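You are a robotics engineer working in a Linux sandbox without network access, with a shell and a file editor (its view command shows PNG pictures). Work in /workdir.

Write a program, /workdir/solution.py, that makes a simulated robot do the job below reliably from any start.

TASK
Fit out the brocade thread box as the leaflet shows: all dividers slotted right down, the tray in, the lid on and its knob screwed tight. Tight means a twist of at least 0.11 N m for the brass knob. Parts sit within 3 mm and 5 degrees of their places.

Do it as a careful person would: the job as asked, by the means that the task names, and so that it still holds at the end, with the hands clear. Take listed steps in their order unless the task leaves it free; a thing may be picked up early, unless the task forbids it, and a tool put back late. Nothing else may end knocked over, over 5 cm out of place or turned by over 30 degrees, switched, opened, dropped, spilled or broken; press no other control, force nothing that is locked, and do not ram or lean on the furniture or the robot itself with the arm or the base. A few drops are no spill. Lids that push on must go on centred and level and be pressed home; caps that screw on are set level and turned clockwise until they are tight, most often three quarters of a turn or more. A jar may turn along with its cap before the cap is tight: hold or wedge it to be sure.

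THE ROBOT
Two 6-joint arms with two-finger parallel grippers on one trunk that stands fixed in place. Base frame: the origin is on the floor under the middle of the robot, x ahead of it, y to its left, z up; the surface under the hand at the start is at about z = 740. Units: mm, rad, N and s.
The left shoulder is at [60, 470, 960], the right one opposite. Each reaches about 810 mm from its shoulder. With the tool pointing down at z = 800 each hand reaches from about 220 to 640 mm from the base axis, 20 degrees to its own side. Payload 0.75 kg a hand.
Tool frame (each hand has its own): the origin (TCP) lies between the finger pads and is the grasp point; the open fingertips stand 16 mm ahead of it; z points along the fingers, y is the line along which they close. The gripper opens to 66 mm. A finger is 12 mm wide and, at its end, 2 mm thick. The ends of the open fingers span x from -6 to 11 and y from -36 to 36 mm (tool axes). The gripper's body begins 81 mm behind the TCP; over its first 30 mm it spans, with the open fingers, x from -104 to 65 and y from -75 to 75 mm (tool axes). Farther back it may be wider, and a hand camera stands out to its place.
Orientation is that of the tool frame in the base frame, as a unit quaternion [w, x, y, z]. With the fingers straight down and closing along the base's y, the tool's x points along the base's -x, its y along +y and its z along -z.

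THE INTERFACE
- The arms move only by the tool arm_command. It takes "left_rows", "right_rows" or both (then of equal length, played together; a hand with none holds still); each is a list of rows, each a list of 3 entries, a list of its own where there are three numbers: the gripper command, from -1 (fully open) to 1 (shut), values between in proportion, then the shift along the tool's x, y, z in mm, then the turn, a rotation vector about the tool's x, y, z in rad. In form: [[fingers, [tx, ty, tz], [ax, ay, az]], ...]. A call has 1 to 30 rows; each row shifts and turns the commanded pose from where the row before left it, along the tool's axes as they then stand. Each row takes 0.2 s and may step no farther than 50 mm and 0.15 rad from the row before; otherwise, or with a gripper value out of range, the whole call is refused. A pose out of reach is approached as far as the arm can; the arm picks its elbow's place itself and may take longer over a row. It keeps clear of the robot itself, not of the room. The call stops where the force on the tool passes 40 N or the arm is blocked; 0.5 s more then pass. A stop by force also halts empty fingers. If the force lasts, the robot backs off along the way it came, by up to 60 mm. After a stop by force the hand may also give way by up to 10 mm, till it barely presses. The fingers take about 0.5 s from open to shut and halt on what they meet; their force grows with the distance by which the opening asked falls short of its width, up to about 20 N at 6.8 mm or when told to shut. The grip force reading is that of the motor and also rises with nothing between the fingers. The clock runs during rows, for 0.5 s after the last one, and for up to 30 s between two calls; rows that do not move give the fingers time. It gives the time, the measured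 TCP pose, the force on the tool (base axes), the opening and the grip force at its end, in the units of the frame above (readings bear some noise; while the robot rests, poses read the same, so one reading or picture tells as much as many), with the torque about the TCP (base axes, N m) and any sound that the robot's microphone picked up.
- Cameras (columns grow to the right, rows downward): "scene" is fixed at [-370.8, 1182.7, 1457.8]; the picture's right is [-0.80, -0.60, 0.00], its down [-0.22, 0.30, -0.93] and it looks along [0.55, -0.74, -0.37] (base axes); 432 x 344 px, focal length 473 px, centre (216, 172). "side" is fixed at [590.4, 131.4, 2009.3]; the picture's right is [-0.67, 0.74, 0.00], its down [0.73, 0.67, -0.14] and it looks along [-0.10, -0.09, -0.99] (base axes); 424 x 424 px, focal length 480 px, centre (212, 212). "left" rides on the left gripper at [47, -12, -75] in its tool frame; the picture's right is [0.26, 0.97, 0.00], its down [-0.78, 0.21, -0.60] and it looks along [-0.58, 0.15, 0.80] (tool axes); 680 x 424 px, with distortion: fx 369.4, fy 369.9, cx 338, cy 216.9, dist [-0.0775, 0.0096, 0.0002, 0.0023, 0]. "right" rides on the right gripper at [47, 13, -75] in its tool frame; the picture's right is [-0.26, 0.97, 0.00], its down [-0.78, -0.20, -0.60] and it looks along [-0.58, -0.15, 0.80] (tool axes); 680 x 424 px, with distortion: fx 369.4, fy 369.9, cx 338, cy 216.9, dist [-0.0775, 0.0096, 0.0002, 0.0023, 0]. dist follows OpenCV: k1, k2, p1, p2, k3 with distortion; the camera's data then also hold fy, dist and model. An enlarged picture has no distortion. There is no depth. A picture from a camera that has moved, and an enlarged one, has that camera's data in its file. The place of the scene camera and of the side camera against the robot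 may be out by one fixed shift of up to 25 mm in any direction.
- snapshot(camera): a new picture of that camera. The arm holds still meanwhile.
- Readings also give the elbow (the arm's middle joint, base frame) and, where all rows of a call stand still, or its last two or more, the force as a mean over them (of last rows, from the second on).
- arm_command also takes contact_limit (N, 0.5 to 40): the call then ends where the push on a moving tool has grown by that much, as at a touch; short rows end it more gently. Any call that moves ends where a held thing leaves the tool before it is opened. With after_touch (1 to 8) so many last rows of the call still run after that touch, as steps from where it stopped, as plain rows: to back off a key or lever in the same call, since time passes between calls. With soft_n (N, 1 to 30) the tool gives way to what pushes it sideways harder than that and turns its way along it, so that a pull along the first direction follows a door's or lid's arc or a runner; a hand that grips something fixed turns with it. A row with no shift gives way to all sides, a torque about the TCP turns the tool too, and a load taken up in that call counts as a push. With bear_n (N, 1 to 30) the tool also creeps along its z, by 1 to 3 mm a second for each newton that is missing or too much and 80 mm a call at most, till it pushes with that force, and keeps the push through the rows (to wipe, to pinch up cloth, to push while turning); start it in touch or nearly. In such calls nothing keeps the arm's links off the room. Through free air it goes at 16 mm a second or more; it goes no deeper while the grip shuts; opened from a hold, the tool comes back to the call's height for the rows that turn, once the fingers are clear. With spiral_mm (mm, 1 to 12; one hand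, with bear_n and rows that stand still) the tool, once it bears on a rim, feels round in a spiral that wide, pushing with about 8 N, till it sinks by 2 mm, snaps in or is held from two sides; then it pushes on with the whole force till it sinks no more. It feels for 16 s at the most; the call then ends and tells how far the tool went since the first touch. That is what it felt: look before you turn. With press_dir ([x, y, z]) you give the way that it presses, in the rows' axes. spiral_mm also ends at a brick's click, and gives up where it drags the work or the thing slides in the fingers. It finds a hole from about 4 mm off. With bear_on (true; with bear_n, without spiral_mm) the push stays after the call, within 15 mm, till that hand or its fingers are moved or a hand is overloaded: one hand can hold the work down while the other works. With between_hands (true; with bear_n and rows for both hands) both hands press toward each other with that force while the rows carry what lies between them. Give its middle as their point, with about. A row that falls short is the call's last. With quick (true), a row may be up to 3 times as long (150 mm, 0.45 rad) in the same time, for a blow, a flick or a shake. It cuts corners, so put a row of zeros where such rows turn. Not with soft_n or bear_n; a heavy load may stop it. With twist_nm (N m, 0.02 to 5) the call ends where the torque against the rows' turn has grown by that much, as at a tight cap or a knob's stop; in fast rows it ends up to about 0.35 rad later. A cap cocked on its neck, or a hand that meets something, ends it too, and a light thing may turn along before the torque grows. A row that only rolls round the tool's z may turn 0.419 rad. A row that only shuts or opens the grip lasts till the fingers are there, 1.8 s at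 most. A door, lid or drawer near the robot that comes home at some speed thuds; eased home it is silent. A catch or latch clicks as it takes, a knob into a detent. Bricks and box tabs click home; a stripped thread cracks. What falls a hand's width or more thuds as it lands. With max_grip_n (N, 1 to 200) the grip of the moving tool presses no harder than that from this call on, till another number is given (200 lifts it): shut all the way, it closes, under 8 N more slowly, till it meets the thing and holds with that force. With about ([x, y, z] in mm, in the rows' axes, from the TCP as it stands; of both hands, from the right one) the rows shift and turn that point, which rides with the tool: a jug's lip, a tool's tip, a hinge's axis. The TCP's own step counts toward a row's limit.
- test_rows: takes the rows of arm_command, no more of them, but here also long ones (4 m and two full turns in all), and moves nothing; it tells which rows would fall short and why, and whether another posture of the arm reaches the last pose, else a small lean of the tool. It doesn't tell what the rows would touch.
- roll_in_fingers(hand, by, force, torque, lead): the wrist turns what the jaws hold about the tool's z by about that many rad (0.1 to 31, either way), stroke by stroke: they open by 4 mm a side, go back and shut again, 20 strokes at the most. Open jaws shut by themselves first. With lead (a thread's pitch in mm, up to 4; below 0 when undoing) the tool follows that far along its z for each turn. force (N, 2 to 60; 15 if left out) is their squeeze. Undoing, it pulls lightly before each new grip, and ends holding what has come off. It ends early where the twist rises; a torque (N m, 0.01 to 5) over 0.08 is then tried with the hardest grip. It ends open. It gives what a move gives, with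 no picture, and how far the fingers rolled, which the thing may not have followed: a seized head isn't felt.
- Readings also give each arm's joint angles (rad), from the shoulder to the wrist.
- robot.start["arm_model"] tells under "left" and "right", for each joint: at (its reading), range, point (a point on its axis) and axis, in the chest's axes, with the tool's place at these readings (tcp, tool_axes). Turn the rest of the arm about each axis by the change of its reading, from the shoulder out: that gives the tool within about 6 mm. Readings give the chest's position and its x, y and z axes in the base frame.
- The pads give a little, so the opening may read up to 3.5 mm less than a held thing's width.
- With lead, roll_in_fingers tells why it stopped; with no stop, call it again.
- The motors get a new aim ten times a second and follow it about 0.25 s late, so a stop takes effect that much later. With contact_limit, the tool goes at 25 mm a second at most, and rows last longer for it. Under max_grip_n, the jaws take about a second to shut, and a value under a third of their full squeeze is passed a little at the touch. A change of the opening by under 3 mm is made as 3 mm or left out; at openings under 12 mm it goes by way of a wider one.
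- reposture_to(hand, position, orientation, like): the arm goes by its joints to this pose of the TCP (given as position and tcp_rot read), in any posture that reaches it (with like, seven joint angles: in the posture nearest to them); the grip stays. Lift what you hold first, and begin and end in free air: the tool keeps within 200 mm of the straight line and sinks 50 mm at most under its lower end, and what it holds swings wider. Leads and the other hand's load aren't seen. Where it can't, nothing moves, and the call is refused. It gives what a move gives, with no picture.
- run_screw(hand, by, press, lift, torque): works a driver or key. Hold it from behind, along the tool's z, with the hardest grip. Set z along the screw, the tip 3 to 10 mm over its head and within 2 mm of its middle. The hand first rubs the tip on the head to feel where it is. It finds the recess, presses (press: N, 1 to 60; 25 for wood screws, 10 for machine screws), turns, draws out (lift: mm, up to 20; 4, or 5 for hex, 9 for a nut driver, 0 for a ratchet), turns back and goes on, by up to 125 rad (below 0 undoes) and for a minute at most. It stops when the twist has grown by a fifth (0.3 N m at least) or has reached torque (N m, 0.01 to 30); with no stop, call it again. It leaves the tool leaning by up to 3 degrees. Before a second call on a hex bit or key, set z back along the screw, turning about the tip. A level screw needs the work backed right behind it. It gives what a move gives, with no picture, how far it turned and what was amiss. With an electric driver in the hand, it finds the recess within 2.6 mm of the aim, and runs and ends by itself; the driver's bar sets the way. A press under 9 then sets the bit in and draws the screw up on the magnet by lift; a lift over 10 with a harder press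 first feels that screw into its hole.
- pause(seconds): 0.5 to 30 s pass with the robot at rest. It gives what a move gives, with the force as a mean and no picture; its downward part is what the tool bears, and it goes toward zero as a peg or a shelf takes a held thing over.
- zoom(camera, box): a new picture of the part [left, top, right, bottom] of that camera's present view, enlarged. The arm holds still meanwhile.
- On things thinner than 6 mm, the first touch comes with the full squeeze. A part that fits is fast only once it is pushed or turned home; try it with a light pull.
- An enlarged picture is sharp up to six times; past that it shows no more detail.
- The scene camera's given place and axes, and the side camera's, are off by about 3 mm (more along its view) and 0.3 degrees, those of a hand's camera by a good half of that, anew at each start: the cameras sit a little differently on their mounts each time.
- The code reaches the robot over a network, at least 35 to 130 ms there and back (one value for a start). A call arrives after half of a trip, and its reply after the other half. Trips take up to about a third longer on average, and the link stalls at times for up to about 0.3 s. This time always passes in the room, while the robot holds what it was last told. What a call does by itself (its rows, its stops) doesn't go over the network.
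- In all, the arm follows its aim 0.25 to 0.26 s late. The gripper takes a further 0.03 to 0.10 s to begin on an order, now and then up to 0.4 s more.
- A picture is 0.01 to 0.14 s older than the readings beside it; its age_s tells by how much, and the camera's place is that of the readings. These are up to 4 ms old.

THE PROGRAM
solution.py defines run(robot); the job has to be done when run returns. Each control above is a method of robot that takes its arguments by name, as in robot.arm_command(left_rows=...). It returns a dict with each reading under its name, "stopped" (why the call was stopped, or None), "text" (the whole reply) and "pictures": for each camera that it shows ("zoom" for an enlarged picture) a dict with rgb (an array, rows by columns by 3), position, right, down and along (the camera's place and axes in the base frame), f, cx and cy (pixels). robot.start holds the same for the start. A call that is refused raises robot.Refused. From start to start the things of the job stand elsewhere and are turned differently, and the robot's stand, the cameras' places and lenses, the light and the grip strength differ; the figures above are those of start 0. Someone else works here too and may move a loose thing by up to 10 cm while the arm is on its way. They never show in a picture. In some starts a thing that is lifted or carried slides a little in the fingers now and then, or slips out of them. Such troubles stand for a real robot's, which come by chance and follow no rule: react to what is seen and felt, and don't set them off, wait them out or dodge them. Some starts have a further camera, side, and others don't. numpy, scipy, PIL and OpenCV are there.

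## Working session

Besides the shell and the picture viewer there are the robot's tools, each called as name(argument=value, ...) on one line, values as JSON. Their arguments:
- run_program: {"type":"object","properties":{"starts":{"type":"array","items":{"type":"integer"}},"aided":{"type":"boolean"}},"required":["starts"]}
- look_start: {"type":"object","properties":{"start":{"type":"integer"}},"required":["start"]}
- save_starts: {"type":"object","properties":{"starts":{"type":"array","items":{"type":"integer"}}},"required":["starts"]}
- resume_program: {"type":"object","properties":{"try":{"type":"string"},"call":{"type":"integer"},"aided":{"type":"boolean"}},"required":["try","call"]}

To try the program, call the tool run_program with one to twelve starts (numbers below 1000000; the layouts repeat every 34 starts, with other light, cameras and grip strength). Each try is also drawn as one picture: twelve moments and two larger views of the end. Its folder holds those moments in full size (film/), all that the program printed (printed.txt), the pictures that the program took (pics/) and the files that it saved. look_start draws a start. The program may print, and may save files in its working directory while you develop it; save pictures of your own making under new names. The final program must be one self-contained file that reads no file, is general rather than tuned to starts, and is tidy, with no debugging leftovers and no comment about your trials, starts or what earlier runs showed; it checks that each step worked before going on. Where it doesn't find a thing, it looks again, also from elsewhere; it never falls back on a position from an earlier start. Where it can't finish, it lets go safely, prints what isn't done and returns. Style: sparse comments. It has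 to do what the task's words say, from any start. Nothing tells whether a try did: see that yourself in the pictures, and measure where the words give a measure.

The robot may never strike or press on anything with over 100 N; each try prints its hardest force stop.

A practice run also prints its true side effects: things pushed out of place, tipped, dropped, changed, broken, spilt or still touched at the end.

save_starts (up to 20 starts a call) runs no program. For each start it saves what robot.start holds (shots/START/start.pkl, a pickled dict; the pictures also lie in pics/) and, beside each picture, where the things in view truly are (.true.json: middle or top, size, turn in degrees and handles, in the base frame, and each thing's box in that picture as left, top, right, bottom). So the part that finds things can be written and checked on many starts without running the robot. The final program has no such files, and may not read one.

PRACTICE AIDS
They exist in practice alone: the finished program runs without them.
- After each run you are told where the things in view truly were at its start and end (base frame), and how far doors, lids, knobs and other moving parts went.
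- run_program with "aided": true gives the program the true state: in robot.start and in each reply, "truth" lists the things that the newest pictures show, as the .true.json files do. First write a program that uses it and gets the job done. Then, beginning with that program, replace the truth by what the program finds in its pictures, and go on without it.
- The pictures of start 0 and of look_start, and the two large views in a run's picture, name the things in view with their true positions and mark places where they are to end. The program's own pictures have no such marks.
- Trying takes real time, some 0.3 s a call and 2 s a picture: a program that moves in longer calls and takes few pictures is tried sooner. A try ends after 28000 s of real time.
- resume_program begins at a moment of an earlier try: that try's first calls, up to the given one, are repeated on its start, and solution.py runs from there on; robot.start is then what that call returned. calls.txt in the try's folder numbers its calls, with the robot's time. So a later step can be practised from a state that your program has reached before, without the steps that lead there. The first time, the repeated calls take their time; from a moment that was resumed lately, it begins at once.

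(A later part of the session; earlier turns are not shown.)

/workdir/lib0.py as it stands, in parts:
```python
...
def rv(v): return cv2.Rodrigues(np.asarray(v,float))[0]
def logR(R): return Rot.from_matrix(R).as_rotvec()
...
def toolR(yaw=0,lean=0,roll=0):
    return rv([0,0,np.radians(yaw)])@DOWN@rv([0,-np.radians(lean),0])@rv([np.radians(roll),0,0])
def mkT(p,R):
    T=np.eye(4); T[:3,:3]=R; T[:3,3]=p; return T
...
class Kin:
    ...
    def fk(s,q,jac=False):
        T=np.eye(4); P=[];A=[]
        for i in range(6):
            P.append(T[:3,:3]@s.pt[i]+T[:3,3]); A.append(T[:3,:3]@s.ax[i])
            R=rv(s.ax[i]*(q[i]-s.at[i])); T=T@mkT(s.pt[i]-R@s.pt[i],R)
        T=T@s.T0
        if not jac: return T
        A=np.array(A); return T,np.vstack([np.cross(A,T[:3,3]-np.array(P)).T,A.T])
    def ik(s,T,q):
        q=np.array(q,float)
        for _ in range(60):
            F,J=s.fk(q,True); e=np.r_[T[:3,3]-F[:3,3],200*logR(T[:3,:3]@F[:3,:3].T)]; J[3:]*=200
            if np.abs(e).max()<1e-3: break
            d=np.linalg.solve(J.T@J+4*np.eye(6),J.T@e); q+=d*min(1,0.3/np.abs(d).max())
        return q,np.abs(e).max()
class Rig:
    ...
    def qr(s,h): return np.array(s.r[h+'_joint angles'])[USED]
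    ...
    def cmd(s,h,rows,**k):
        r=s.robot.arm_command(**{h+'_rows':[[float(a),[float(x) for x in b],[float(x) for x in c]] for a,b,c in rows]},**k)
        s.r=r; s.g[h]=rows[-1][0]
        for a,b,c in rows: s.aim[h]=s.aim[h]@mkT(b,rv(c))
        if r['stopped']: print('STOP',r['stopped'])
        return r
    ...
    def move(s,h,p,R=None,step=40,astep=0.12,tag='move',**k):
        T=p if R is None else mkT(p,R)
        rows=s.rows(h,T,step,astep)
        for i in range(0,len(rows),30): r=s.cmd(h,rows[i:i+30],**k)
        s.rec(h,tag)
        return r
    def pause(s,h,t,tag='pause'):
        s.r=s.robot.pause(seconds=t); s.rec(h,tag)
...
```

View /tmp/m2.png

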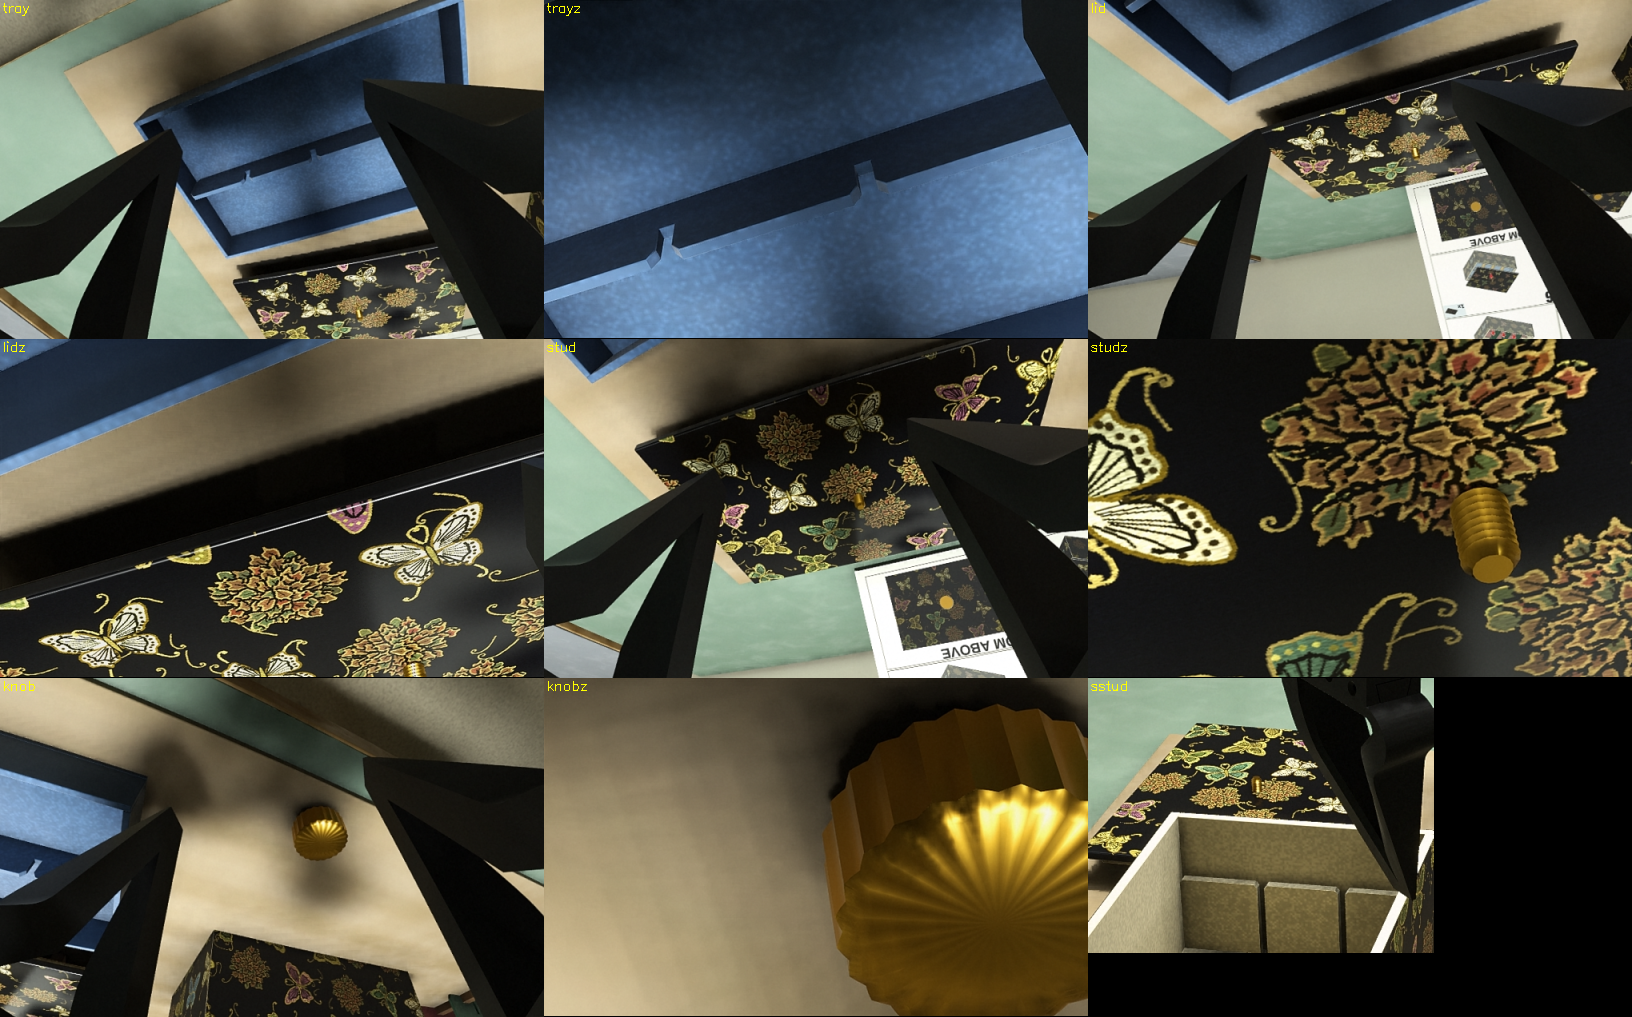

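```bash
cd /workdir && cat > exp.py <<'EOF'
def run(robot):
    g=Rig(robot); h='left'; K=g.kin[h]; rng=np.random.default_rng(0)
    print(robot.start['arm_model'][h])
    g.move('right',[300,-300,1000],toolR(0))
    log=[]
    bias=np.array([0,11,0,-10,0,0])*1e-3; band=np.array([3,24,17,5,9,3])*1e-3
    def send(qs):
        rows=[]; A=g.aim[h]
        for q in qs:
            B=K.fk(q); D=np.linalg.inv(A)@B; rows.append([-1,D[:3,3],logR(D[:3,:3])]); A=B
        return g.cmd(h,rows)
    for trial in range(4):
        T0=mkT([440+rng.uniform(-20,20),60+rng.uniform(-20,20),900],toolR(-90 if trial%2 else 0,rng.uniform(5,20)))
        r=g.move(h,T0)
        if trial==0: print(r['text'])
        for k in range(14):
            s=[2,6,20][k%3]
            T=T0.copy(); T[:3,3]+=rng.normal(size=3)*s; T[:3,:3]=rv(rng.normal(size=3)*s*.002)@T[:3,:3]
            T0[:3,3]=.5*(T0[:3,3]+T[:3,3])
            q0=g.q(h); qd=K.ik(T,q0)[0]; e=qd-q0; way=np.clip(e/2e-3,-1,1)
            n=max(1,int(np.ceil(np.linalg.norm(T[:3,3]-g.T(h)[:3,3])/8)))
            hold=[1,3][trial//2]
            qs=[q0+e*(i+1)/n+bias+band*way for i in range(n)]+[qd+bias+band*way]*hold+[qd+bias]
            send(qs); q1=g.q(h); T1=g.T(h); t1=g.r['t']; g.pause(h,3); q2=g.q(h)
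            log.append(dict(trial=trial,q0=q0,qd=qd,q1=q1,q2=q2,T=T,T1=T1,T2=g.T(h),n=n,qr=g.qr(h)))
    pickle.dump(log,open('log.pkl','wb'))
EOF
cat lib0.py exp.py > solution.py
```

```text
(no output)
```

run_program(starts=[28], aided=true)

```text
start 28: the program ran to its end; ended at 319 s after 117 calls; force stops 0; side effects: none; picture: runs/009_start28/film.png
truly, at the start (base frame, mm): low divider middle [315.0, 350.0, 757.0], turned -90.0 degrees; cross divider middle [355.0, 350.0, 766.0], turned -90.0 degrees; low divider middle [395.0, 350.0, 757.0], turned -90.0 degrees; cross divider middle [435.0, 350.0, 766.0], turned -90.0 degrees; long divider middle [475.0, 350.0, 766.0], turned -90.0 degrees; low divider middle [515.0, 350.0, 757.0], turned -90.0 degrees; cross divider middle [555.0, 350.0, 766.0], turned -90.0 degrees; long divider middle [595.0, 350.0, 766.0], turned -90.0 degrees; lift-out tray middle [365.0, -170.0, 759.0], turned -87.0 degrees; brocade lid middle [545.0, -170.0, 768.0], turned -92.0 degrees; brass knob middle [286.0, 6.0, 755.0], turned -95.0 degrees; brocade thread box middle [475.0, 90.0, 785.0], turned -90.0 degrees; cartonnage board middle [455.0, 90.0, 749.0], turned -90.0 degrees
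truly, at the end (base frame, mm): low divider middle [315.0, 350.0, 757.0], turned -90.0 degrees; cross divider middle [355.0, 350.0, 766.0], turned -90.0 degrees; low divider middle [395.0, 350.0, 757.0], turned -90.0 degrees; cross divider middle [435.0, 350.0, 766.0], turned -90.0 degrees; long divider middle [475.0, 350.0, 766.0], turned -90.0 degrees; low divider middle [515.0, 350.0, 757.0], turned -90.0 degrees; cross divider middle [555.0, 350.0, 766.0], turned -90.0 degrees; long divider middle [595.0, 350.0, 766.0], turned -90.0 degrees; lift-out tray middle [365.0, -170.0, 759.0], turned -87.0 degrees; brocade lid middle [545.0, -170.0, 768.0], turned -92.0 degrees; brass knob middle [286.0, 6.0, 755.0], turned -95.0 degrees; brocade thread box middle [475.0, 90.0, 785.0], turned -90.0 degrees; cartonnage board middle [455.0, 90.0, 749.0], turned -90.0 degrees; thread box leaflet middle [769.0, 12.0, 873.0], turned -91.0 degrees
{'at': [0.34575, -0.12898, 0.0, 1.78477, -0.00052, 1.49941, 0.34453], 'range': [[-3.05433, 3.05433], [-1.81514, 1.22173], [0.0, 0.0], [0.03491, 3.10669], [-3.05433, 3.05433], [-1.8326, 2.19911], [-3.05433, 3.05433]], 'point': [[60.0, 470.0, -48.0], [60.0, 470.0, 0.0], [60.0, 470.0, 0.0], [79.3, 463.1, 305.2], [266.8, 395.5, 288.2], [360.5, 361.7, 279.7], [359.2, 362.3, 174.9]], 'axis': [[0.0, 0.0, -1.0], [0.339, 0.9408, 0.0], [0.0, 0.0, 0.0], [0.339, 0.9408, 0.0], [-0.9374, 0.3377, 0.085], [0.339, 0.9408, 0.0005], [0.0128, -0.0051, 0.9999]], 'slides': [False, False, False, False, False, False, False], 'tcp': [358.0, 362.8, 79.9], 'tool_axes': [[-0.9999, 0.0004, 0.012], [0.0005, 1.0, 0.0051], [-0.012, 0.0051, -0.9999]]}
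t: 4.8
left_position: [446.3, 54.4, 898.1]
left_tcp_rot: [0.047, 0.001, 0.999, 0.005]
left_force: [-4.0, 4.3, -0.7]
left_ft_torque: [-0.1, -0.05, -0.01]
left_opening: 66.1
left_grip_force: 0.0
left_joint angles: [0.85, 0.806, 0.0, 0.859, -0.079, 1.424, 0.857]
left_elbow: [230.0, 277.0, 1125.1]
right_position: [301.6, -298.9, 999.5]
right_tcp_rot: [-0.004, 0.001, 1.0, 0.004]
right_force: [2.6, 2.7, 0.9]
right_ft_torque: [0.0, -0.02, 0.01]
right_opening: 66.1
right_grip_force: 0.0
right_joint angles: [0.609, -0.185, 0.0, 1.979, 0.012, 1.347, 0.607]
right_elbow: [63.0, -467.9, 1266.0]
left joints allow a turn about the tool's z of: [3.84, -2.094]
chest position: [0.0, 0.0, 960.0]
chest axes: [[1.0, 0.0, 0.0], [0.0, 1.0, 0.0], [0.0, 0.0, 1.0]]
```

```bash
cd /workdir && python3 -c "
import pickle,numpy as np
np.set_printoptions(precision=1,suppress=True,linewidth=220)
L=pickle.load(open('runs/009_start28/log.pkl','rb'))
for d in L[:14]+L[28:56]:
    print(d['trial'],d['n'],'e',(1e3*(d['qd']-d['q0'])).round().astype(int),'r1',(1e3*(d['q1']-d['qd'])).round().astype(int),'creep',(1e3*(d['q2']-d['q1'])).round().astype(int),d['T1'][:3,3]-d['T'][:3,3])
"
```

```text
0 1 e [  5  11 -30   3  15   3] r1 [ -4  33 -17 -18  11  -3] creep [0 0 0 0 0 0] [  4.    4.5 -13.2]
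0 3 e [ 12 -77 100  35 -80   2] r1 [  1  20   3 -16   1   2] creep [ 0  2 -4  0  2  0] [  0.3   3.3 -12.4]
0 3 e [  23   47 -109   20  102   25] r1 [ -1  34 -11 -15   8  -1] creep [ 0  0 -1  0  1  0] [  1.8   3.6 -16. ]
0 3 e [ -9 -58  45  -9 -55  -2] r1 [  1  28  -7 -17   4   0] creep [ 0 -1 -2  1  2  0] [  1.5   2.9 -13.7]
0 3 e [  9 -57  61  22 -42  12] r1 [  0  25  -1 -17   1   1] creep [ 0  1 -2  0  1  0] [  1.7   3.6 -13.6]
0 3 e [-27 -16 -36  24  15   4] r1 [ -1  19 -25 -16  17  -1] creep [ 0  0  3  1 -2  2] [ 3.4  1.6 -3.1]
0 2 e [ 14  23 -56   2  49 -22] r1 [ -1  41 -15 -18  12  -4] creep [ 0 -2  5  0 -3  0] [  1.8   4.  -18.4]
0 4 e [ -6 -74  42  17  14  -2] r1 [  0  23   2 -15  12  -3] creep [ 0 -1 -2  0 -3  0] [ -0.4   4.9 -13.5]
0 4 e [  21 -139  189   60 -136   42] r1 [ -2  21   3 -13  -1  -5] creep [ 0  2 -5  0  4  0] [  1.8   3.3 -12.5]
0 2 e [   2   54 -111  -33   59   -4] r1 [ -2  38 -20 -15  15  -1] creep [ 0 -1  4  0 -3  1] [  3.1   3.1 -15.2]
0 3 e [  2 -32   8  19  20  -1] r1 [ -1  20   7 -17   7   1] creep [ 0  0 -2  0 -1  0] [  0.5   5.6 -12.9]
0 7 e [  82 -147  179  -35  -54  156] r1 [  2  16   4 -21   2   1] creep [ 0  1 -4  0  3  0] [ 1.6  3.5 -9.4]
0 3 e [ -49   23  -59   77  -13 -127] r1 [  0  37  -6 -18  -2   3] creep [ 0 -2  2  0  3  0] [  2.9   2.2 -18. ]
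0 2 e [  3 -42  43  25 -45   8] r1 [  1  26  -7 -17   7  -3] creep [ 0 -1  1  0 -2  0] [  1.6   2.4 -12.1]
2 2 e [  7  20 -38   0   9   5] r1 [ -2  32   1 -16   1   7] creep [ 0 -1  1  0  0  0] [  1.2   4.4 -17.8]
2 3 e [ -1 -31 -18  39  23 -18] r1 [  1  17  -1 -15   0   0] creep [ 0 -1  4  0 -3  1] [ 1.3  2.  -8.8]
2 6 e [  71  131 -175  -37   68   53] r1 [ -1  32  -2 -20   2   1] creep [ 0 -1  1  0  0  0] [  1.6   4.7 -17.3]
2 5 e [ -40 -107   98   53  -65  -26] r1 [ -1  17   9 -14   0   3] creep [ 0  1 -4  0  1  2] [  0.2   4.8 -12.4]
2 3 e [ 23  -4 -47  -1  37  18] r1 [  1   3  10 -17  -6   3] creep [ 0  2  1  0 -1  0] [ 1.   2.5 -3.9]
2 6 e [  9 -31 -65 110 133 -66] r1 [  1  12   1 -17   6   2] creep [ 0  1 -1  0  0  0] [ 1.2  3.3 -6.9]
2 2 e [   1  -30   87  -68 -128   65] r1 [ -1  21   6 -16  -3  -2] creep [ 1  0  0 -2  0  3] [  1.6   4.  -13.3]
2 3 e [-29  39 -74  38   4 -39] r1 [  0  32   1 -14   0  -4] creep [ 1 -1  4 -4 -5  2] [  0.4   3.7 -18.5]
2 5 e [-41 -86  95  -8 -91 -36] r1 [ -2  19  12 -22  -5   2] creep [ 0  0 -2  2  0 -1] [  1.6   6.  -13.9]
2 4 e [ 31 -15 -41  36  74  30] r1 [  0  18  -9 -16   8   3] creep [ 0  2 -4  1  4 -1] [ 1.9  2.  -7. ]
2 3 e [  34   63 -113   -2   58   38] r1 [  0  34  -7 -21   8   5] creep [ 0 -1  1  0  0  0] [  1.8   4.4 -16.9]
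2 6 e [ -81 -178  229  140  -63 -123] r1 [ -1  16   7 -16   1   4] creep [ 0  0  1 -2 -2  0] [  0.5   4.5 -10.4]
2 3 e [ 54   9 -28 -96 -41 100] r1 [ -2  30   9 -19 -12   1] creep [ 1 -1 -1 -1  7  2] [  2.1   4.5 -18.8]
2 3 e [-15   5 -79  64  43 -50] r1 [ -1  32  -3 -16   5   2] creep [ 0 -2  5 -1 -2 -5] [  1.2   4.1 -16.8]
3 1 e [ -3  -5   8   9 -10 -10] r1 [  0   7   6 -20  -3   3] creep [ 0  3 -4  2  3 -1] [ 1.8  4.  -6.6]
3 2 e [-30  16 -35  30  -5 -33] r1 [  1  34   0 -17 -11   6] creep [-1 -1  0  2  2 -1] [  1.6   2.5 -20. ]
3 3 e [  43   94 -169  -24  118   43] r1 [  1  32 -11 -19  10   6] creep [ 0  0 -1  0  1  0] [  0.3   3.8 -15.5]
3 3 e [ -16 -121  163   47 -127  -28] r1 [ -2  14  22 -14 -10  -1] creep [ 0  1 -3  0  2  0] [ -0.6   6.1 -15. ]
3 2 e [ -6 -43  50  37 -36  -5] r1 [ -2  12  15 -14  -9  -2] creep [ 1  0 -7 -4  4  0] [  0.3   5.1 -11.8]
3 3 e [  37 -103  163  -53 -104   68] r1 [ -1  14  17 -23  -8   1] creep [ 0  1 -3  0  2  0] [  0.2   6.5 -13.3]
3 3 e [ -32   42 -130   90   91  -77] r1 [ -4  32  -8 -13   7  -4] creep [ 0 -1  1  0  0  0] [  1.6   4.6 -16.1]
3 3 e [ 18 -15 -25  -8  18  21] r1 [ -3  13  -1 -16   1  -3] creep [ 0 -1  8  0 -7  1] [ 2.3  3.9 -7.7]
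3 6 e [   3  120 -324  -12  171   21] r1 [  0  32  12 -18  -9   2] creep [ 0 -3  2 -2 -1  2] [  0.1   4.8 -23.5]
3 3 e [  -7 -117  183   49  -87  -12] r1 [ -1  18  14 -15  -6  -1] creep [ 0 -1  0  0 -1  0] [ -0.2   5.  -15.2]
3 3 e [ -8  13 -77  21  44  -9] r1 [ -1  37 -11 -20   9   2] creep [ 1 -3  4 -2 -3  1] [  1.6   4.7 -19. ]
3 6 e [  28  146 -378   28  200   46] r1 [  1  46 -20 -18  11   1] creep [ 0  3 -4 -2  3  1] [  0.6   3.2 -22.3]
3 3 e [  -9 -165  262    6 -146  -13] r1 [  1  29   0 -20  -1   1] creep [ 0  0 -6  0  4  1] [  1.    3.9 -18.3]
3 2 e [-18 -10 -22  32   2 -20] r1 [ -1  10   0 -19  -1  -3] creep [ 0  3 -1  0  1  0] [ 2.9  3.5 -6.4]
```

```bash
cd /workdir && cat > exp.py <<'EOF'
def run(robot):
    g=Rig(robot); h='left'; K=g.kin[h]; rng=np.random.default_rng(0)
    g.move('right',[300,-300,1000],toolR(0))
    log=[]
    band=np.array([3,15,10,5,6,3])*1e-3*np.array([1,1,-1,1,1,1])
    def send(qs):
        rows=[]; A=g.aim[h]
        for q in qs:
            B=K.fk(q); D=np.linalg.inv(A)@B; rows.append([-1,D[:3,3],logR(D[:3,:3])]); A=B
        return g.cmd(h,rows)
    T0=mkT([440,60,900],toolR(-90,15)); g.move(h,T0)
    for trial,(s,half,n,end) in enumerate([(0,1,4,1),(1,1,8,1),(1.6,1,10,.5),(2.5,1,12,.4),(1,2,6,.9),(1.6,2,8,.5),(1.3,3,6,.6)]):
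        for k in range(12):
            T=T0.copy(); T[:3,3]+=rng.normal(size=3)*3; T[:3,:3]=rv(rng.normal(size=3)*.006)@T[:3,:3]
            q0=g.q(h); qd=K.ik(T,q0)[0]
            qs=[qd]+[qd+band*s*a*(-1)**i for i,a in enumerate(np.linspace(1,end,n)) for _ in range(half)]+[qd]
            send(qs); q1=g.q(h); T1=g.T(h)
            log.append(dict(trial=trial,q0=q0,qd=qd,q1=q1,T=T,T1=T1,qr=g.qr(h),F=g.r[h+'_force']))
    pickle.dump(log,open('log.pkl','wb'))
EOF
cat lib0.py exp.py > solution.py
```

```text
(no output)
```

run_program(starts=[28,4], aided=true)

```text
start 28: the program ran to its end; ended at 281 s after 86 calls; force stops 0; side effects: none; picture: runs/010_start28/film.png
truly, at the start (base frame, mm): low divider middle [315.0, 350.0, 757.0], turned -90.0 degrees; cross divider middle [355.0, 350.0, 766.0], turned -90.0 degrees; low divider middle [395.0, 350.0, 757.0], turned -90.0 degrees; cross divider middle [435.0, 350.0, 766.0], turned -90.0 degrees; long divider middle [475.0, 350.0, 766.0], turned -90.0 degrees; low divider middle [515.0, 350.0, 757.0], turned -90.0 degrees; cross divider middle [555.0, 350.0, 766.0], turned -90.0 degrees; long divider middle [595.0, 350.0, 766.0], turned -90.0 degrees; lift-out tray middle [365.0, -170.0, 759.0], turned -87.0 degrees; brocade lid middle [545.0, -170.0, 768.0], turned -92.0 degrees; brass knob middle [286.0, 6.0, 755.0], turned -95.0 degrees; brocade thread box middle [475.0, 90.0, 785.0], turned -90.0 degrees; cartonnage board middle [455.0, 90.0, 749.0], turned -90.0 degrees
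truly, at the end (base frame, mm): low divider middle [315.0, 350.0, 757.0], turned -90.0 degrees; cross divider middle [355.0, 350.0, 766.0], turned -90.0 degrees; low divider middle [395.0, 350.0, 757.0], turned -90.0 degrees; cross divider middle [435.0, 350.0, 766.0], turned -90.0 degrees; long divider middle [475.0, 350.0, 766.0], turned -90.0 degrees; low divider middle [515.0, 350.0, 757.0], turned -90.0 degrees; cross divider middle [555.0, 350.0, 766.0], turned -90.0 degrees; long divider middle [595.0, 350.0, 766.0], turned -90.0 degrees; lift-out tray middle [365.0, -170.0, 759.0], turned -87.0 degrees; brocade lid middle [545.0, -170.0, 768.0], turned -92.0 degrees; brass knob middle [286.0, 6.0, 755.0], turned -95.0 degrees; brocade thread box middle [475.0, 90.0, 785.0], turned -90.0 degrees; cartonnage board middle [455.0, 90.0, 749.0], turned -90.0 degrees; thread box leaflet middle [769.0, 12.0, 873.0], turned -91.0 degrees

start 4: the program ran to its end; ended at 282 s after 86 calls; force stops 0; side effects: none; picture: runs/010_start4/film.png
truly, at the start (base frame, mm): low divider middle [365.0, 250.0, 757.0], turned -90.0 degrees; cross divider middle [405.0, 250.0, 766.0], turned -90.0 degrees; low divider middle [445.0, 250.0, 757.0], turned -90.0 degrees; cross divider middle [485.0, 250.0, 766.0], turned -90.0 degrees; long divider middle [525.0, 250.0, 766.0], turned -90.0 degrees; low divider middle [565.0, 250.0, 757.0], turned -90.0 degrees; cross divider middle [605.0, 250.0, 766.0], turned -90.0 degrees; long divider middle [645.0, 250.0, 766.0], turned -90.0 degrees; lift-out tray middle [415.0, -270.0, 759.0], turned -87.0 degrees; brocade lid middle [595.0, -270.0, 768.0], turned -92.0 degrees; brass knob middle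 [335.0, -95.0, 755.0], turned -24.0 degrees; brocade thread box middle [525.0, -10.0, 785.0], turned -90.0 degrees; cartonnage board middle [505.0, -10.0, 749.0], turned -90.0 degrees
truly, at the end (base frame, mm): low divider middle [365.0, 250.0, 757.0], turned -90.0 degrees; cross divider middle [405.0, 250.0, 766.0], turned -90.0 degrees; low divider middle [445.0, 250.0, 757.0], turned -90.0 degrees; cross divider middle [485.0, 250.0, 766.0], turned -90.0 degrees; long divider middle [525.0, 250.0, 766.0], turned -90.0 degrees; low divider middle [565.0, 250.0, 757.0], turned -90.0 degrees; cross divider middle [605.0, 250.0, 766.0], turned -90.0 degrees; long divider middle [645.0, 250.0, 766.0], turned -90.0 degrees; lift-out tray middle [415.0, -270.0, 759.0], turned -87.0 degrees; brocade lid middle [595.0, -270.0, 768.0], turned -92.0 degrees; brass knob middle [335.0, -95.0, 755.0], turned -24.0 degrees; brocade thread box middle [525.0, -10.0, 785.0], turned -90.0 degrees; cartonnage board middle [505.0, -10.0, 749.0], turned -90.0 degrees; thread box leaflet middle [869.0, 70.0, 873.0], turned -91.0 degrees
```

```bash
cd /workdir && python3 -c "
import pickle,numpy as np,glob
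np.set_printoptions(precision=1,suppress=True,linewidth=220)
for f in glob.glob('runs/010*/log.pkl'):
  L=pickle.load(open(f,'rb'))
  for t in range(7):
    D=[d for d in L if d['trial']==t][1:]
    r=np.array([d['q1']-d['qd'] for d in D])*1e3; p=np.array([d['T1'][:3,3]-d['T'][:3,3] for d in D]); F=np.array([d['F'] for d in D])
    print(t,'mean',r.mean(0),'sd',r.std(0),'p',p.mean(0),p.std(0),'F',F.mean(0),F.std(0))
"
```

```text
0 mean [-1.8  7.3 -3.7 -8.2  3.6 -0.8] sd [3.3 7.1 7.1 3.3 4.8 2.8] p [ 1.5  1.9 -3.3] [1.5 1.3 3.6] F [-0.2 -0.2  0.2] [2.5 2.4 0.8]
1 mean [-1.2 14.5  0.6 -8.9  2.4  2. ] sd [1.5 6.8 2.5 1.5 2.3 2.9] p [ 0.4  2.7 -8.6] [0.8 0.7 3.3] F [ 0.8 -0.5 -0.8] [2.7 2.6 0.7]
2 mean [-1.1 16.7 -0.8 -7.3  2.1 -0.9] sd [1.  2.4 4.  1.1 4.  2.5] p [ 0.4  2.3 -9.4] [0.7 0.3 1.5] F [ 0.5 -0.6 -1. ] [1.4 1.4 0.6]
3 mean [-2.1 16.  -0.6 -8.5  3.8 -0.1] sd [0.9 2.1 3.8 2.7 2.4 3.7] p [ 0.6  3.1 -9.1] [0.7 0.5 1.3] F [-0.5  0.4 -1.2] [1.6 1.6 0.6]
4 mean [-2.9 12.1 -1.3 -9.7  3.1  0.2] sd [0.8 2.7 3.3 1.4 2.9 2.6] p [ 1.5  3.1 -6.8] [0.5 0.6 1.3] F [ 0.8 -0.5 -0.2] [1.5 1.4 0.5]
5 mean [-2.2 15.8 -2.3 -8.3  2.4 -0.2] sd [1.2 2.8 3.2 2.2 2.4 2.6] p [ 1.2  2.6 -8.4] [0.5 0.6 1.2] F [ 0.3 -0.5 -0.6] [1.6 1.5 0.6]
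6 mean [-1.9 14.  -1.6 -9.4  2.9  1.4] sd [1.2 1.6 1.9 1.4 2.1 2.6] p [ 1.1  2.7 -7.7] [0.5 0.6 1.2] F [ 0.2 -0.2 -0.4] [1.9 1.7 0.7]
0 mean [ 0.1  8.3 -3.3 -4.8  5.3  3.1] sd [1.7 7.1 4.1 2.  4.3 3. ] p [-0.1  1.  -3.9] [0.7 1.  3.7] F [-0.2 -0.1 -0. ] [3.1 3.1 0.7]
1 mean [-0.6 11.9  0.9 -4.   2.3  0.8] sd [1.2 6.4 3.1 1.4 2.2 2.4] p [-0.4  1.7 -7.1] [0.8 0.5 3.3] F [ 0.4 -0.7 -0.7] [2.2 2.  0.9]
2 mean [-0.8 14.2 -3.6 -3.3  5.4  1.2] sd [1.3 3.4 3.  2.6 2.8 2.8] p [-0.1  1.4 -7. ] [0.9 0.7 2.3] F [ 0.9 -0.9 -0.3] [1.8 1.7 0.8]
3 mean [-2.1 14.6 -2.  -3.3  5.4 -0.1] sd [1.1 1.4 2.4 1.7 2.2 1.8] p [ 0.1  2.2 -7.7] [0.8 0.3 0.7] F [-0.8  0.7 -1.1] [0.9 0.9 0.3]
4 mean [-2.9 10.6 -2.8 -4.2  5.1  0.5] sd [0.9 1.8 2.9 1.5 2.5 1.8] p [ 1.   2.3 -5.3] [0.5 0.6 1.4] F [ 0.6 -0.1 -0.6] [1.5 1.2 0.7]
5 mean [-2.4 12.2 -3.9 -5.   5.1  0.8] sd [0.8 0.9 4.2 2.1 2.5 2.8] p [ 0.9  2.  -5.9] [0.7 0.6 1.1] F [-0.  -0.  -0.5] [1.2 1.1 0.8]
6 mean [-2.  14.1 -5.6 -4.4  6.   1. ] sd [0.9 1.5 4.5 1.6 2.5 1.8] p [ 0.8  1.7 -6.4] [0.7 0.7 1.6] F [ 0.2 -0.2 -0.8] [1.6 1.3 0.6]
```

```bash
cd /workdir && cat > tools/lay.py <<'EOF'
import json,glob,numpy as np
def layout(k):
    th={}
    for f in sorted(glob.glob(f'/workdir/shots/{k}/pics/*.true.json')):
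        for t in json.load(open(f))['things']: th[(t['name'],tuple(t['centre']))]=t
    return list(th.values())
if __name__=='__main__':
    for k in range(34):
        L=layout(k); o=str(k)
        for t in L:
            if 'divider' in t['name'] or 'board' in t['name']: continue
            o+=f" | {t['name'].split()[-1]} {t['centre'][0]:.0f},{t['centre'][1]:.0f},{t['foot_top_z'][0]:.0f} {t['yaw']:.0f}"
        print(o)
EOF
python3 tools/lay.py
```

```text
0 | tray 394,-393,746 -68 | lid 595,-320,758 -92 | knob 336,-106,746 -170 | box 525,-60,746 -90
1 | tray 465,-220,746 -87 | lid 645,-220,758 -92 | knob 414,-85,746 132 | box 575,40,746 -90
2 | tray 519,-245,746 -102 | lid 695,-170,758 -92 | knob 416,-33,746 21 | box 625,90,746 -90
3 | tray 422,-227,746 80 | lid 595,-270,758 -92 | knob 341,-65,746 -89 | box 525,-10,746 -90
4 | tray 415,-270,746 -87 | lid 595,-270,758 -92 | knob 335,-95,746 -24 | box 525,-10,746 -90
5 | tray 515,-220,746 -87 | lid 695,-220,758 -92 | knob 466,-52,746 -17
6 | tray 457,-317,746 81 | lid 645,-220,758 -92 | knob 380,1,746 113 | box 575,40,746 -90
7 | tray 352,-357,746 72 | lid 545,-270,758 -92 | knob 275,-155,746 -25 | box 475,-10,746 -90
8 | tray 465,-320,746 -87 | lid 645,-320,758 -92 | knob 371,-111,746 158 | box 575,-60,746 -90
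9 | tray 352,-239,746 -106 | lid 545,-220,758 -92 | knob 322,-47,746 -151 | box 475,40,746 -90 | leaflet 774,58,740 -92
10 | tray 336,-271,746 -102 | lid 545,-270,758 -92 | knob 314,-63,746 37 | box 475,-10,746 -90
11 | tray 407,-208,746 77 | lid 595,-220,758 -92 | knob 334,-16,746 -25 | box 525,40,746 -90
12 | tray 389,-263,746 112 | lid 595,-220,758 -92 | knob 349,-36,746 112 | box 525,40,746 -90
13 | tray 505,-284,746 -113 | lid 695,-220,758 -92 | knob 425,10,746 -135 | box 625,40,746 -90
14 | tray 492,-235,746 88 | lid 695,-220,758 -92 | knob 459,-69,746 -18 | box 625,40,746 -90
15 | tray 495,-316,746 90 | lid 695,-220,758 -92 | knob 453,-65,746 70 | box 625,40,746 -90
16 | tray 448,-307,746 66 | lid 645,-270,758 -92 | knob 402,-36,746 -104 | box 575,-10,746 -90
17 | tray 451,-165,746 -176 | lid 645,-170,758 -92 | knob 393,8,746 88 | box 575,90,746 -90
18 | tray 401,-206,746 76 | lid 595,-220,758 -92 | knob 358,-42,746 -19 | box 525,40,746 -90
19 | tray 402,-247,746 -10 | lid 595,-220,758 -92 | knob 363,-25,746 -70 | box 525,40,746 -90
20 | tray 465,-170,746 -87 | lid 645,-170,758 -92 | knob 414,-1,746 -144 | box 575,90,746 -90
21 | tray 465,-320,746 -87 | lid 645,-320,758 -92 | knob 392,-135,746 150 | box 575,-60,746 -90
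22 | tray 446,-261,746 99 | lid 645,-220,758 -92 | knob 408,-35,746 -90 | box 575,40,746 -90
23 | tray 333,-301,746 -87 | lid 545,-270,758 -92 | knob 310,-74,746 2 | box 475,-10,746 -90
24 | tray 415,-270,746 -87 | lid 595,-270,758 -92 | knob 355,-93,746 47 | box 525,-10,746 -90
25 | tray 515,-220,746 -87 | lid 695,-220,758 -92 | knob 453,25,746 -99
26 | tray 465,-220,746 -87 | lid 645,-220,758 -92 | knob 378,-80,746 72 | box 575,40,746 -90
27 | tray 365,-270,746 -87 | lid 545,-270,758 -92 | knob 297,-133,746 142 | box 475,-10,746 -90
28 | tray 365,-170,746 -87 | lid 545,-170,758 -92 | knob 286,6,746 -95 | box 475,90,746 -90
29 | tray 415,-370,746 -87 | lid 595,-370,758 -92 | knob 371,-228,746 -2 | box 525,-110,746 -90
30 | tray 398,-361,746 103 | lid 595,-270,758 -92 | knob 334,-128,746 92 | box 525,-10,746 -90
31 | tray 415,-270,746 -87 | lid 595,-270,758 -92 | knob 362,-100,746 83 | box 525,-10,746 -90
32 | tray 487,-277,746 77 | lid 695,-220,758 -92 | knob 452,-20,746 140 | box 625,40,746 -90
33 | tray 349,-290,746 -69 | lid 545,-270,758 -92 | knob 301,-143,746 19 | box 475,-10,746 -90
```

```bash
cd /workdir && python3 - <<'EOF'
import cv2,numpy as np,pickle
ims=[]
for f in ['runs/004_start28/a4','runs/006_start28/long2']:
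    d=pickle.load(open(f+'.pkl','rb')); print(d['cam'],d['read']['left_opening'],{k:v for k,v in d['pic'].items() if k!='rgb'})
    im=(255*(d['pic']['rgb'][:,:,::-1]/255.)**.45).astype(np.uint8).copy()
    for x in range(0,680,50): cv2.line(im,(x,0),(x,8),(0,0,255)); cv2.putText(im,str(x),(x+2,16),0,.3,(0,0,255))
    for y in range(0,424,50): cv2.line(im,(0,y),(8,y),(0,0,255)); cv2.putText(im,str(y),(10,y+3),0,.3,(0,0,255))
    ims.append(im)
cv2.imwrite('/tmp/m.png',np.hstack(ims))
EOF
```

```text
Traceback (most recent call last):
  File "<stdin>", line 4, in <module>
KeyError: 'cam'
```

View /tmp/m.png

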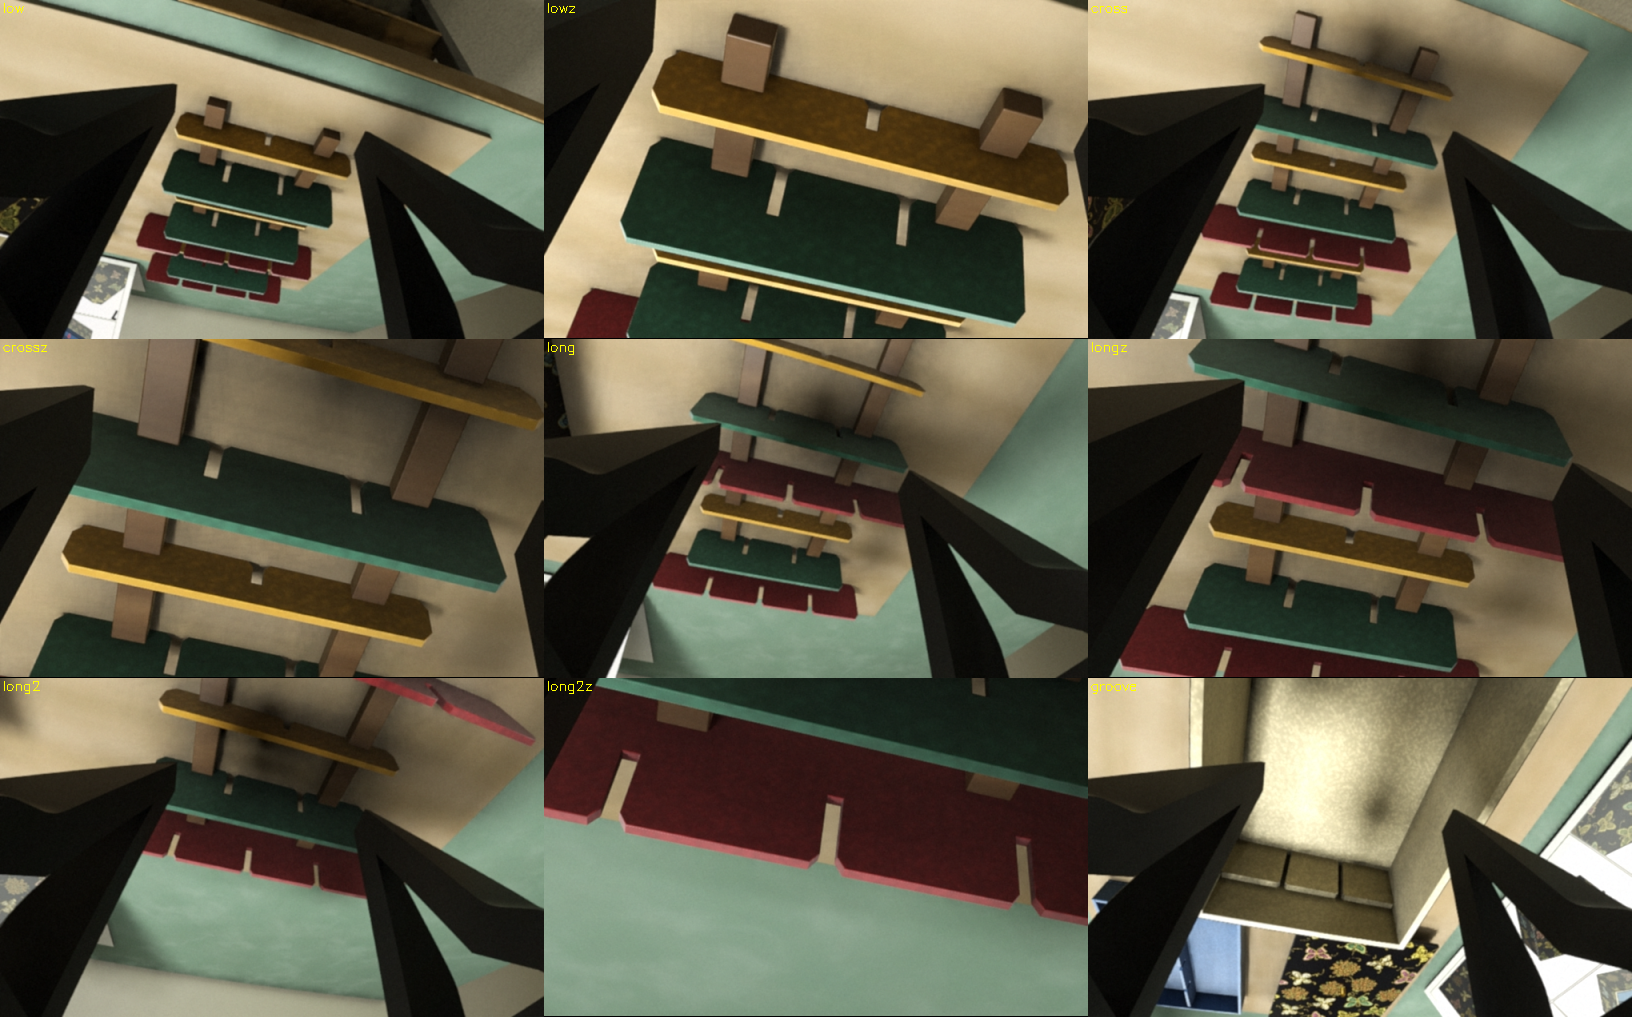

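```bash
cd /workdir && python3 - <<'EOF'
import cv2,numpy as np,pickle
ims=[]
for f in ['runs/004_start28/a4','runs/006_start28/long2']:
    d=pickle.load(open(f+'.pkl','rb')); print(d.keys(),{k:v for k,v in d['pic'].items() if k!='rgb'})
    im=(255*(d['pic']['rgb'][:,:,::-1]/255.)**.45).astype(np.uint8).copy()
    for x in range(0,680,50): cv2.line(im,(x,0),(x,8),(0,0,255)); cv2.putText(im,str(x),(x+2,16),0,.3,(0,0,255))
    for y in range(0,424,50): cv2.line(im,(0,y),(8,y),(0,0,255)); cv2.putText(im,str(y),(10,y+3),0,.3,(0,0,255))
    ims.append(im)
cv2.imwrite('/tmp/f.png',np.hstack(ims))
EOF
```

```text
dict_keys(['pic', 'read', 'truth']) {'position': array([464. , 157.5, 936.3]), 'right': array([ 0.9685,  0.2492, -0.0031]), 'down': array([ 0.2024, -0.779 ,  0.5934]), 'along': array([ 0.1454, -0.5754, -0.8049]), 'f': 369.4, 'cx': 338.0, 'cy': 216.9, 'fy': 369.9, 'dist': array([-0.0775,  0.0096,  0.0002,  0.0023,  0.    ]), 'model': 'radial', 'age_s': 0.041}
dict_keys(['pic', 'cam', 'read', 'truth']) {'position': array([454.8, 336.3, 898.3]), 'right': array([-0.2513,  0.967 , -0.0416]), 'down': array([0.6703, 0.2049, 0.7133]), 'along': array([ 0.6982,  0.1513, -0.6997]), 'f': 369.4, 'cx': 338.0, 'cy': 216.9, 'fy': 369.9, 'dist': array([-0.0775,  0.0096,  0.0002,  0.0023,  0.    ]), 'model': 'radial', 'age_s': 0.017}
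```

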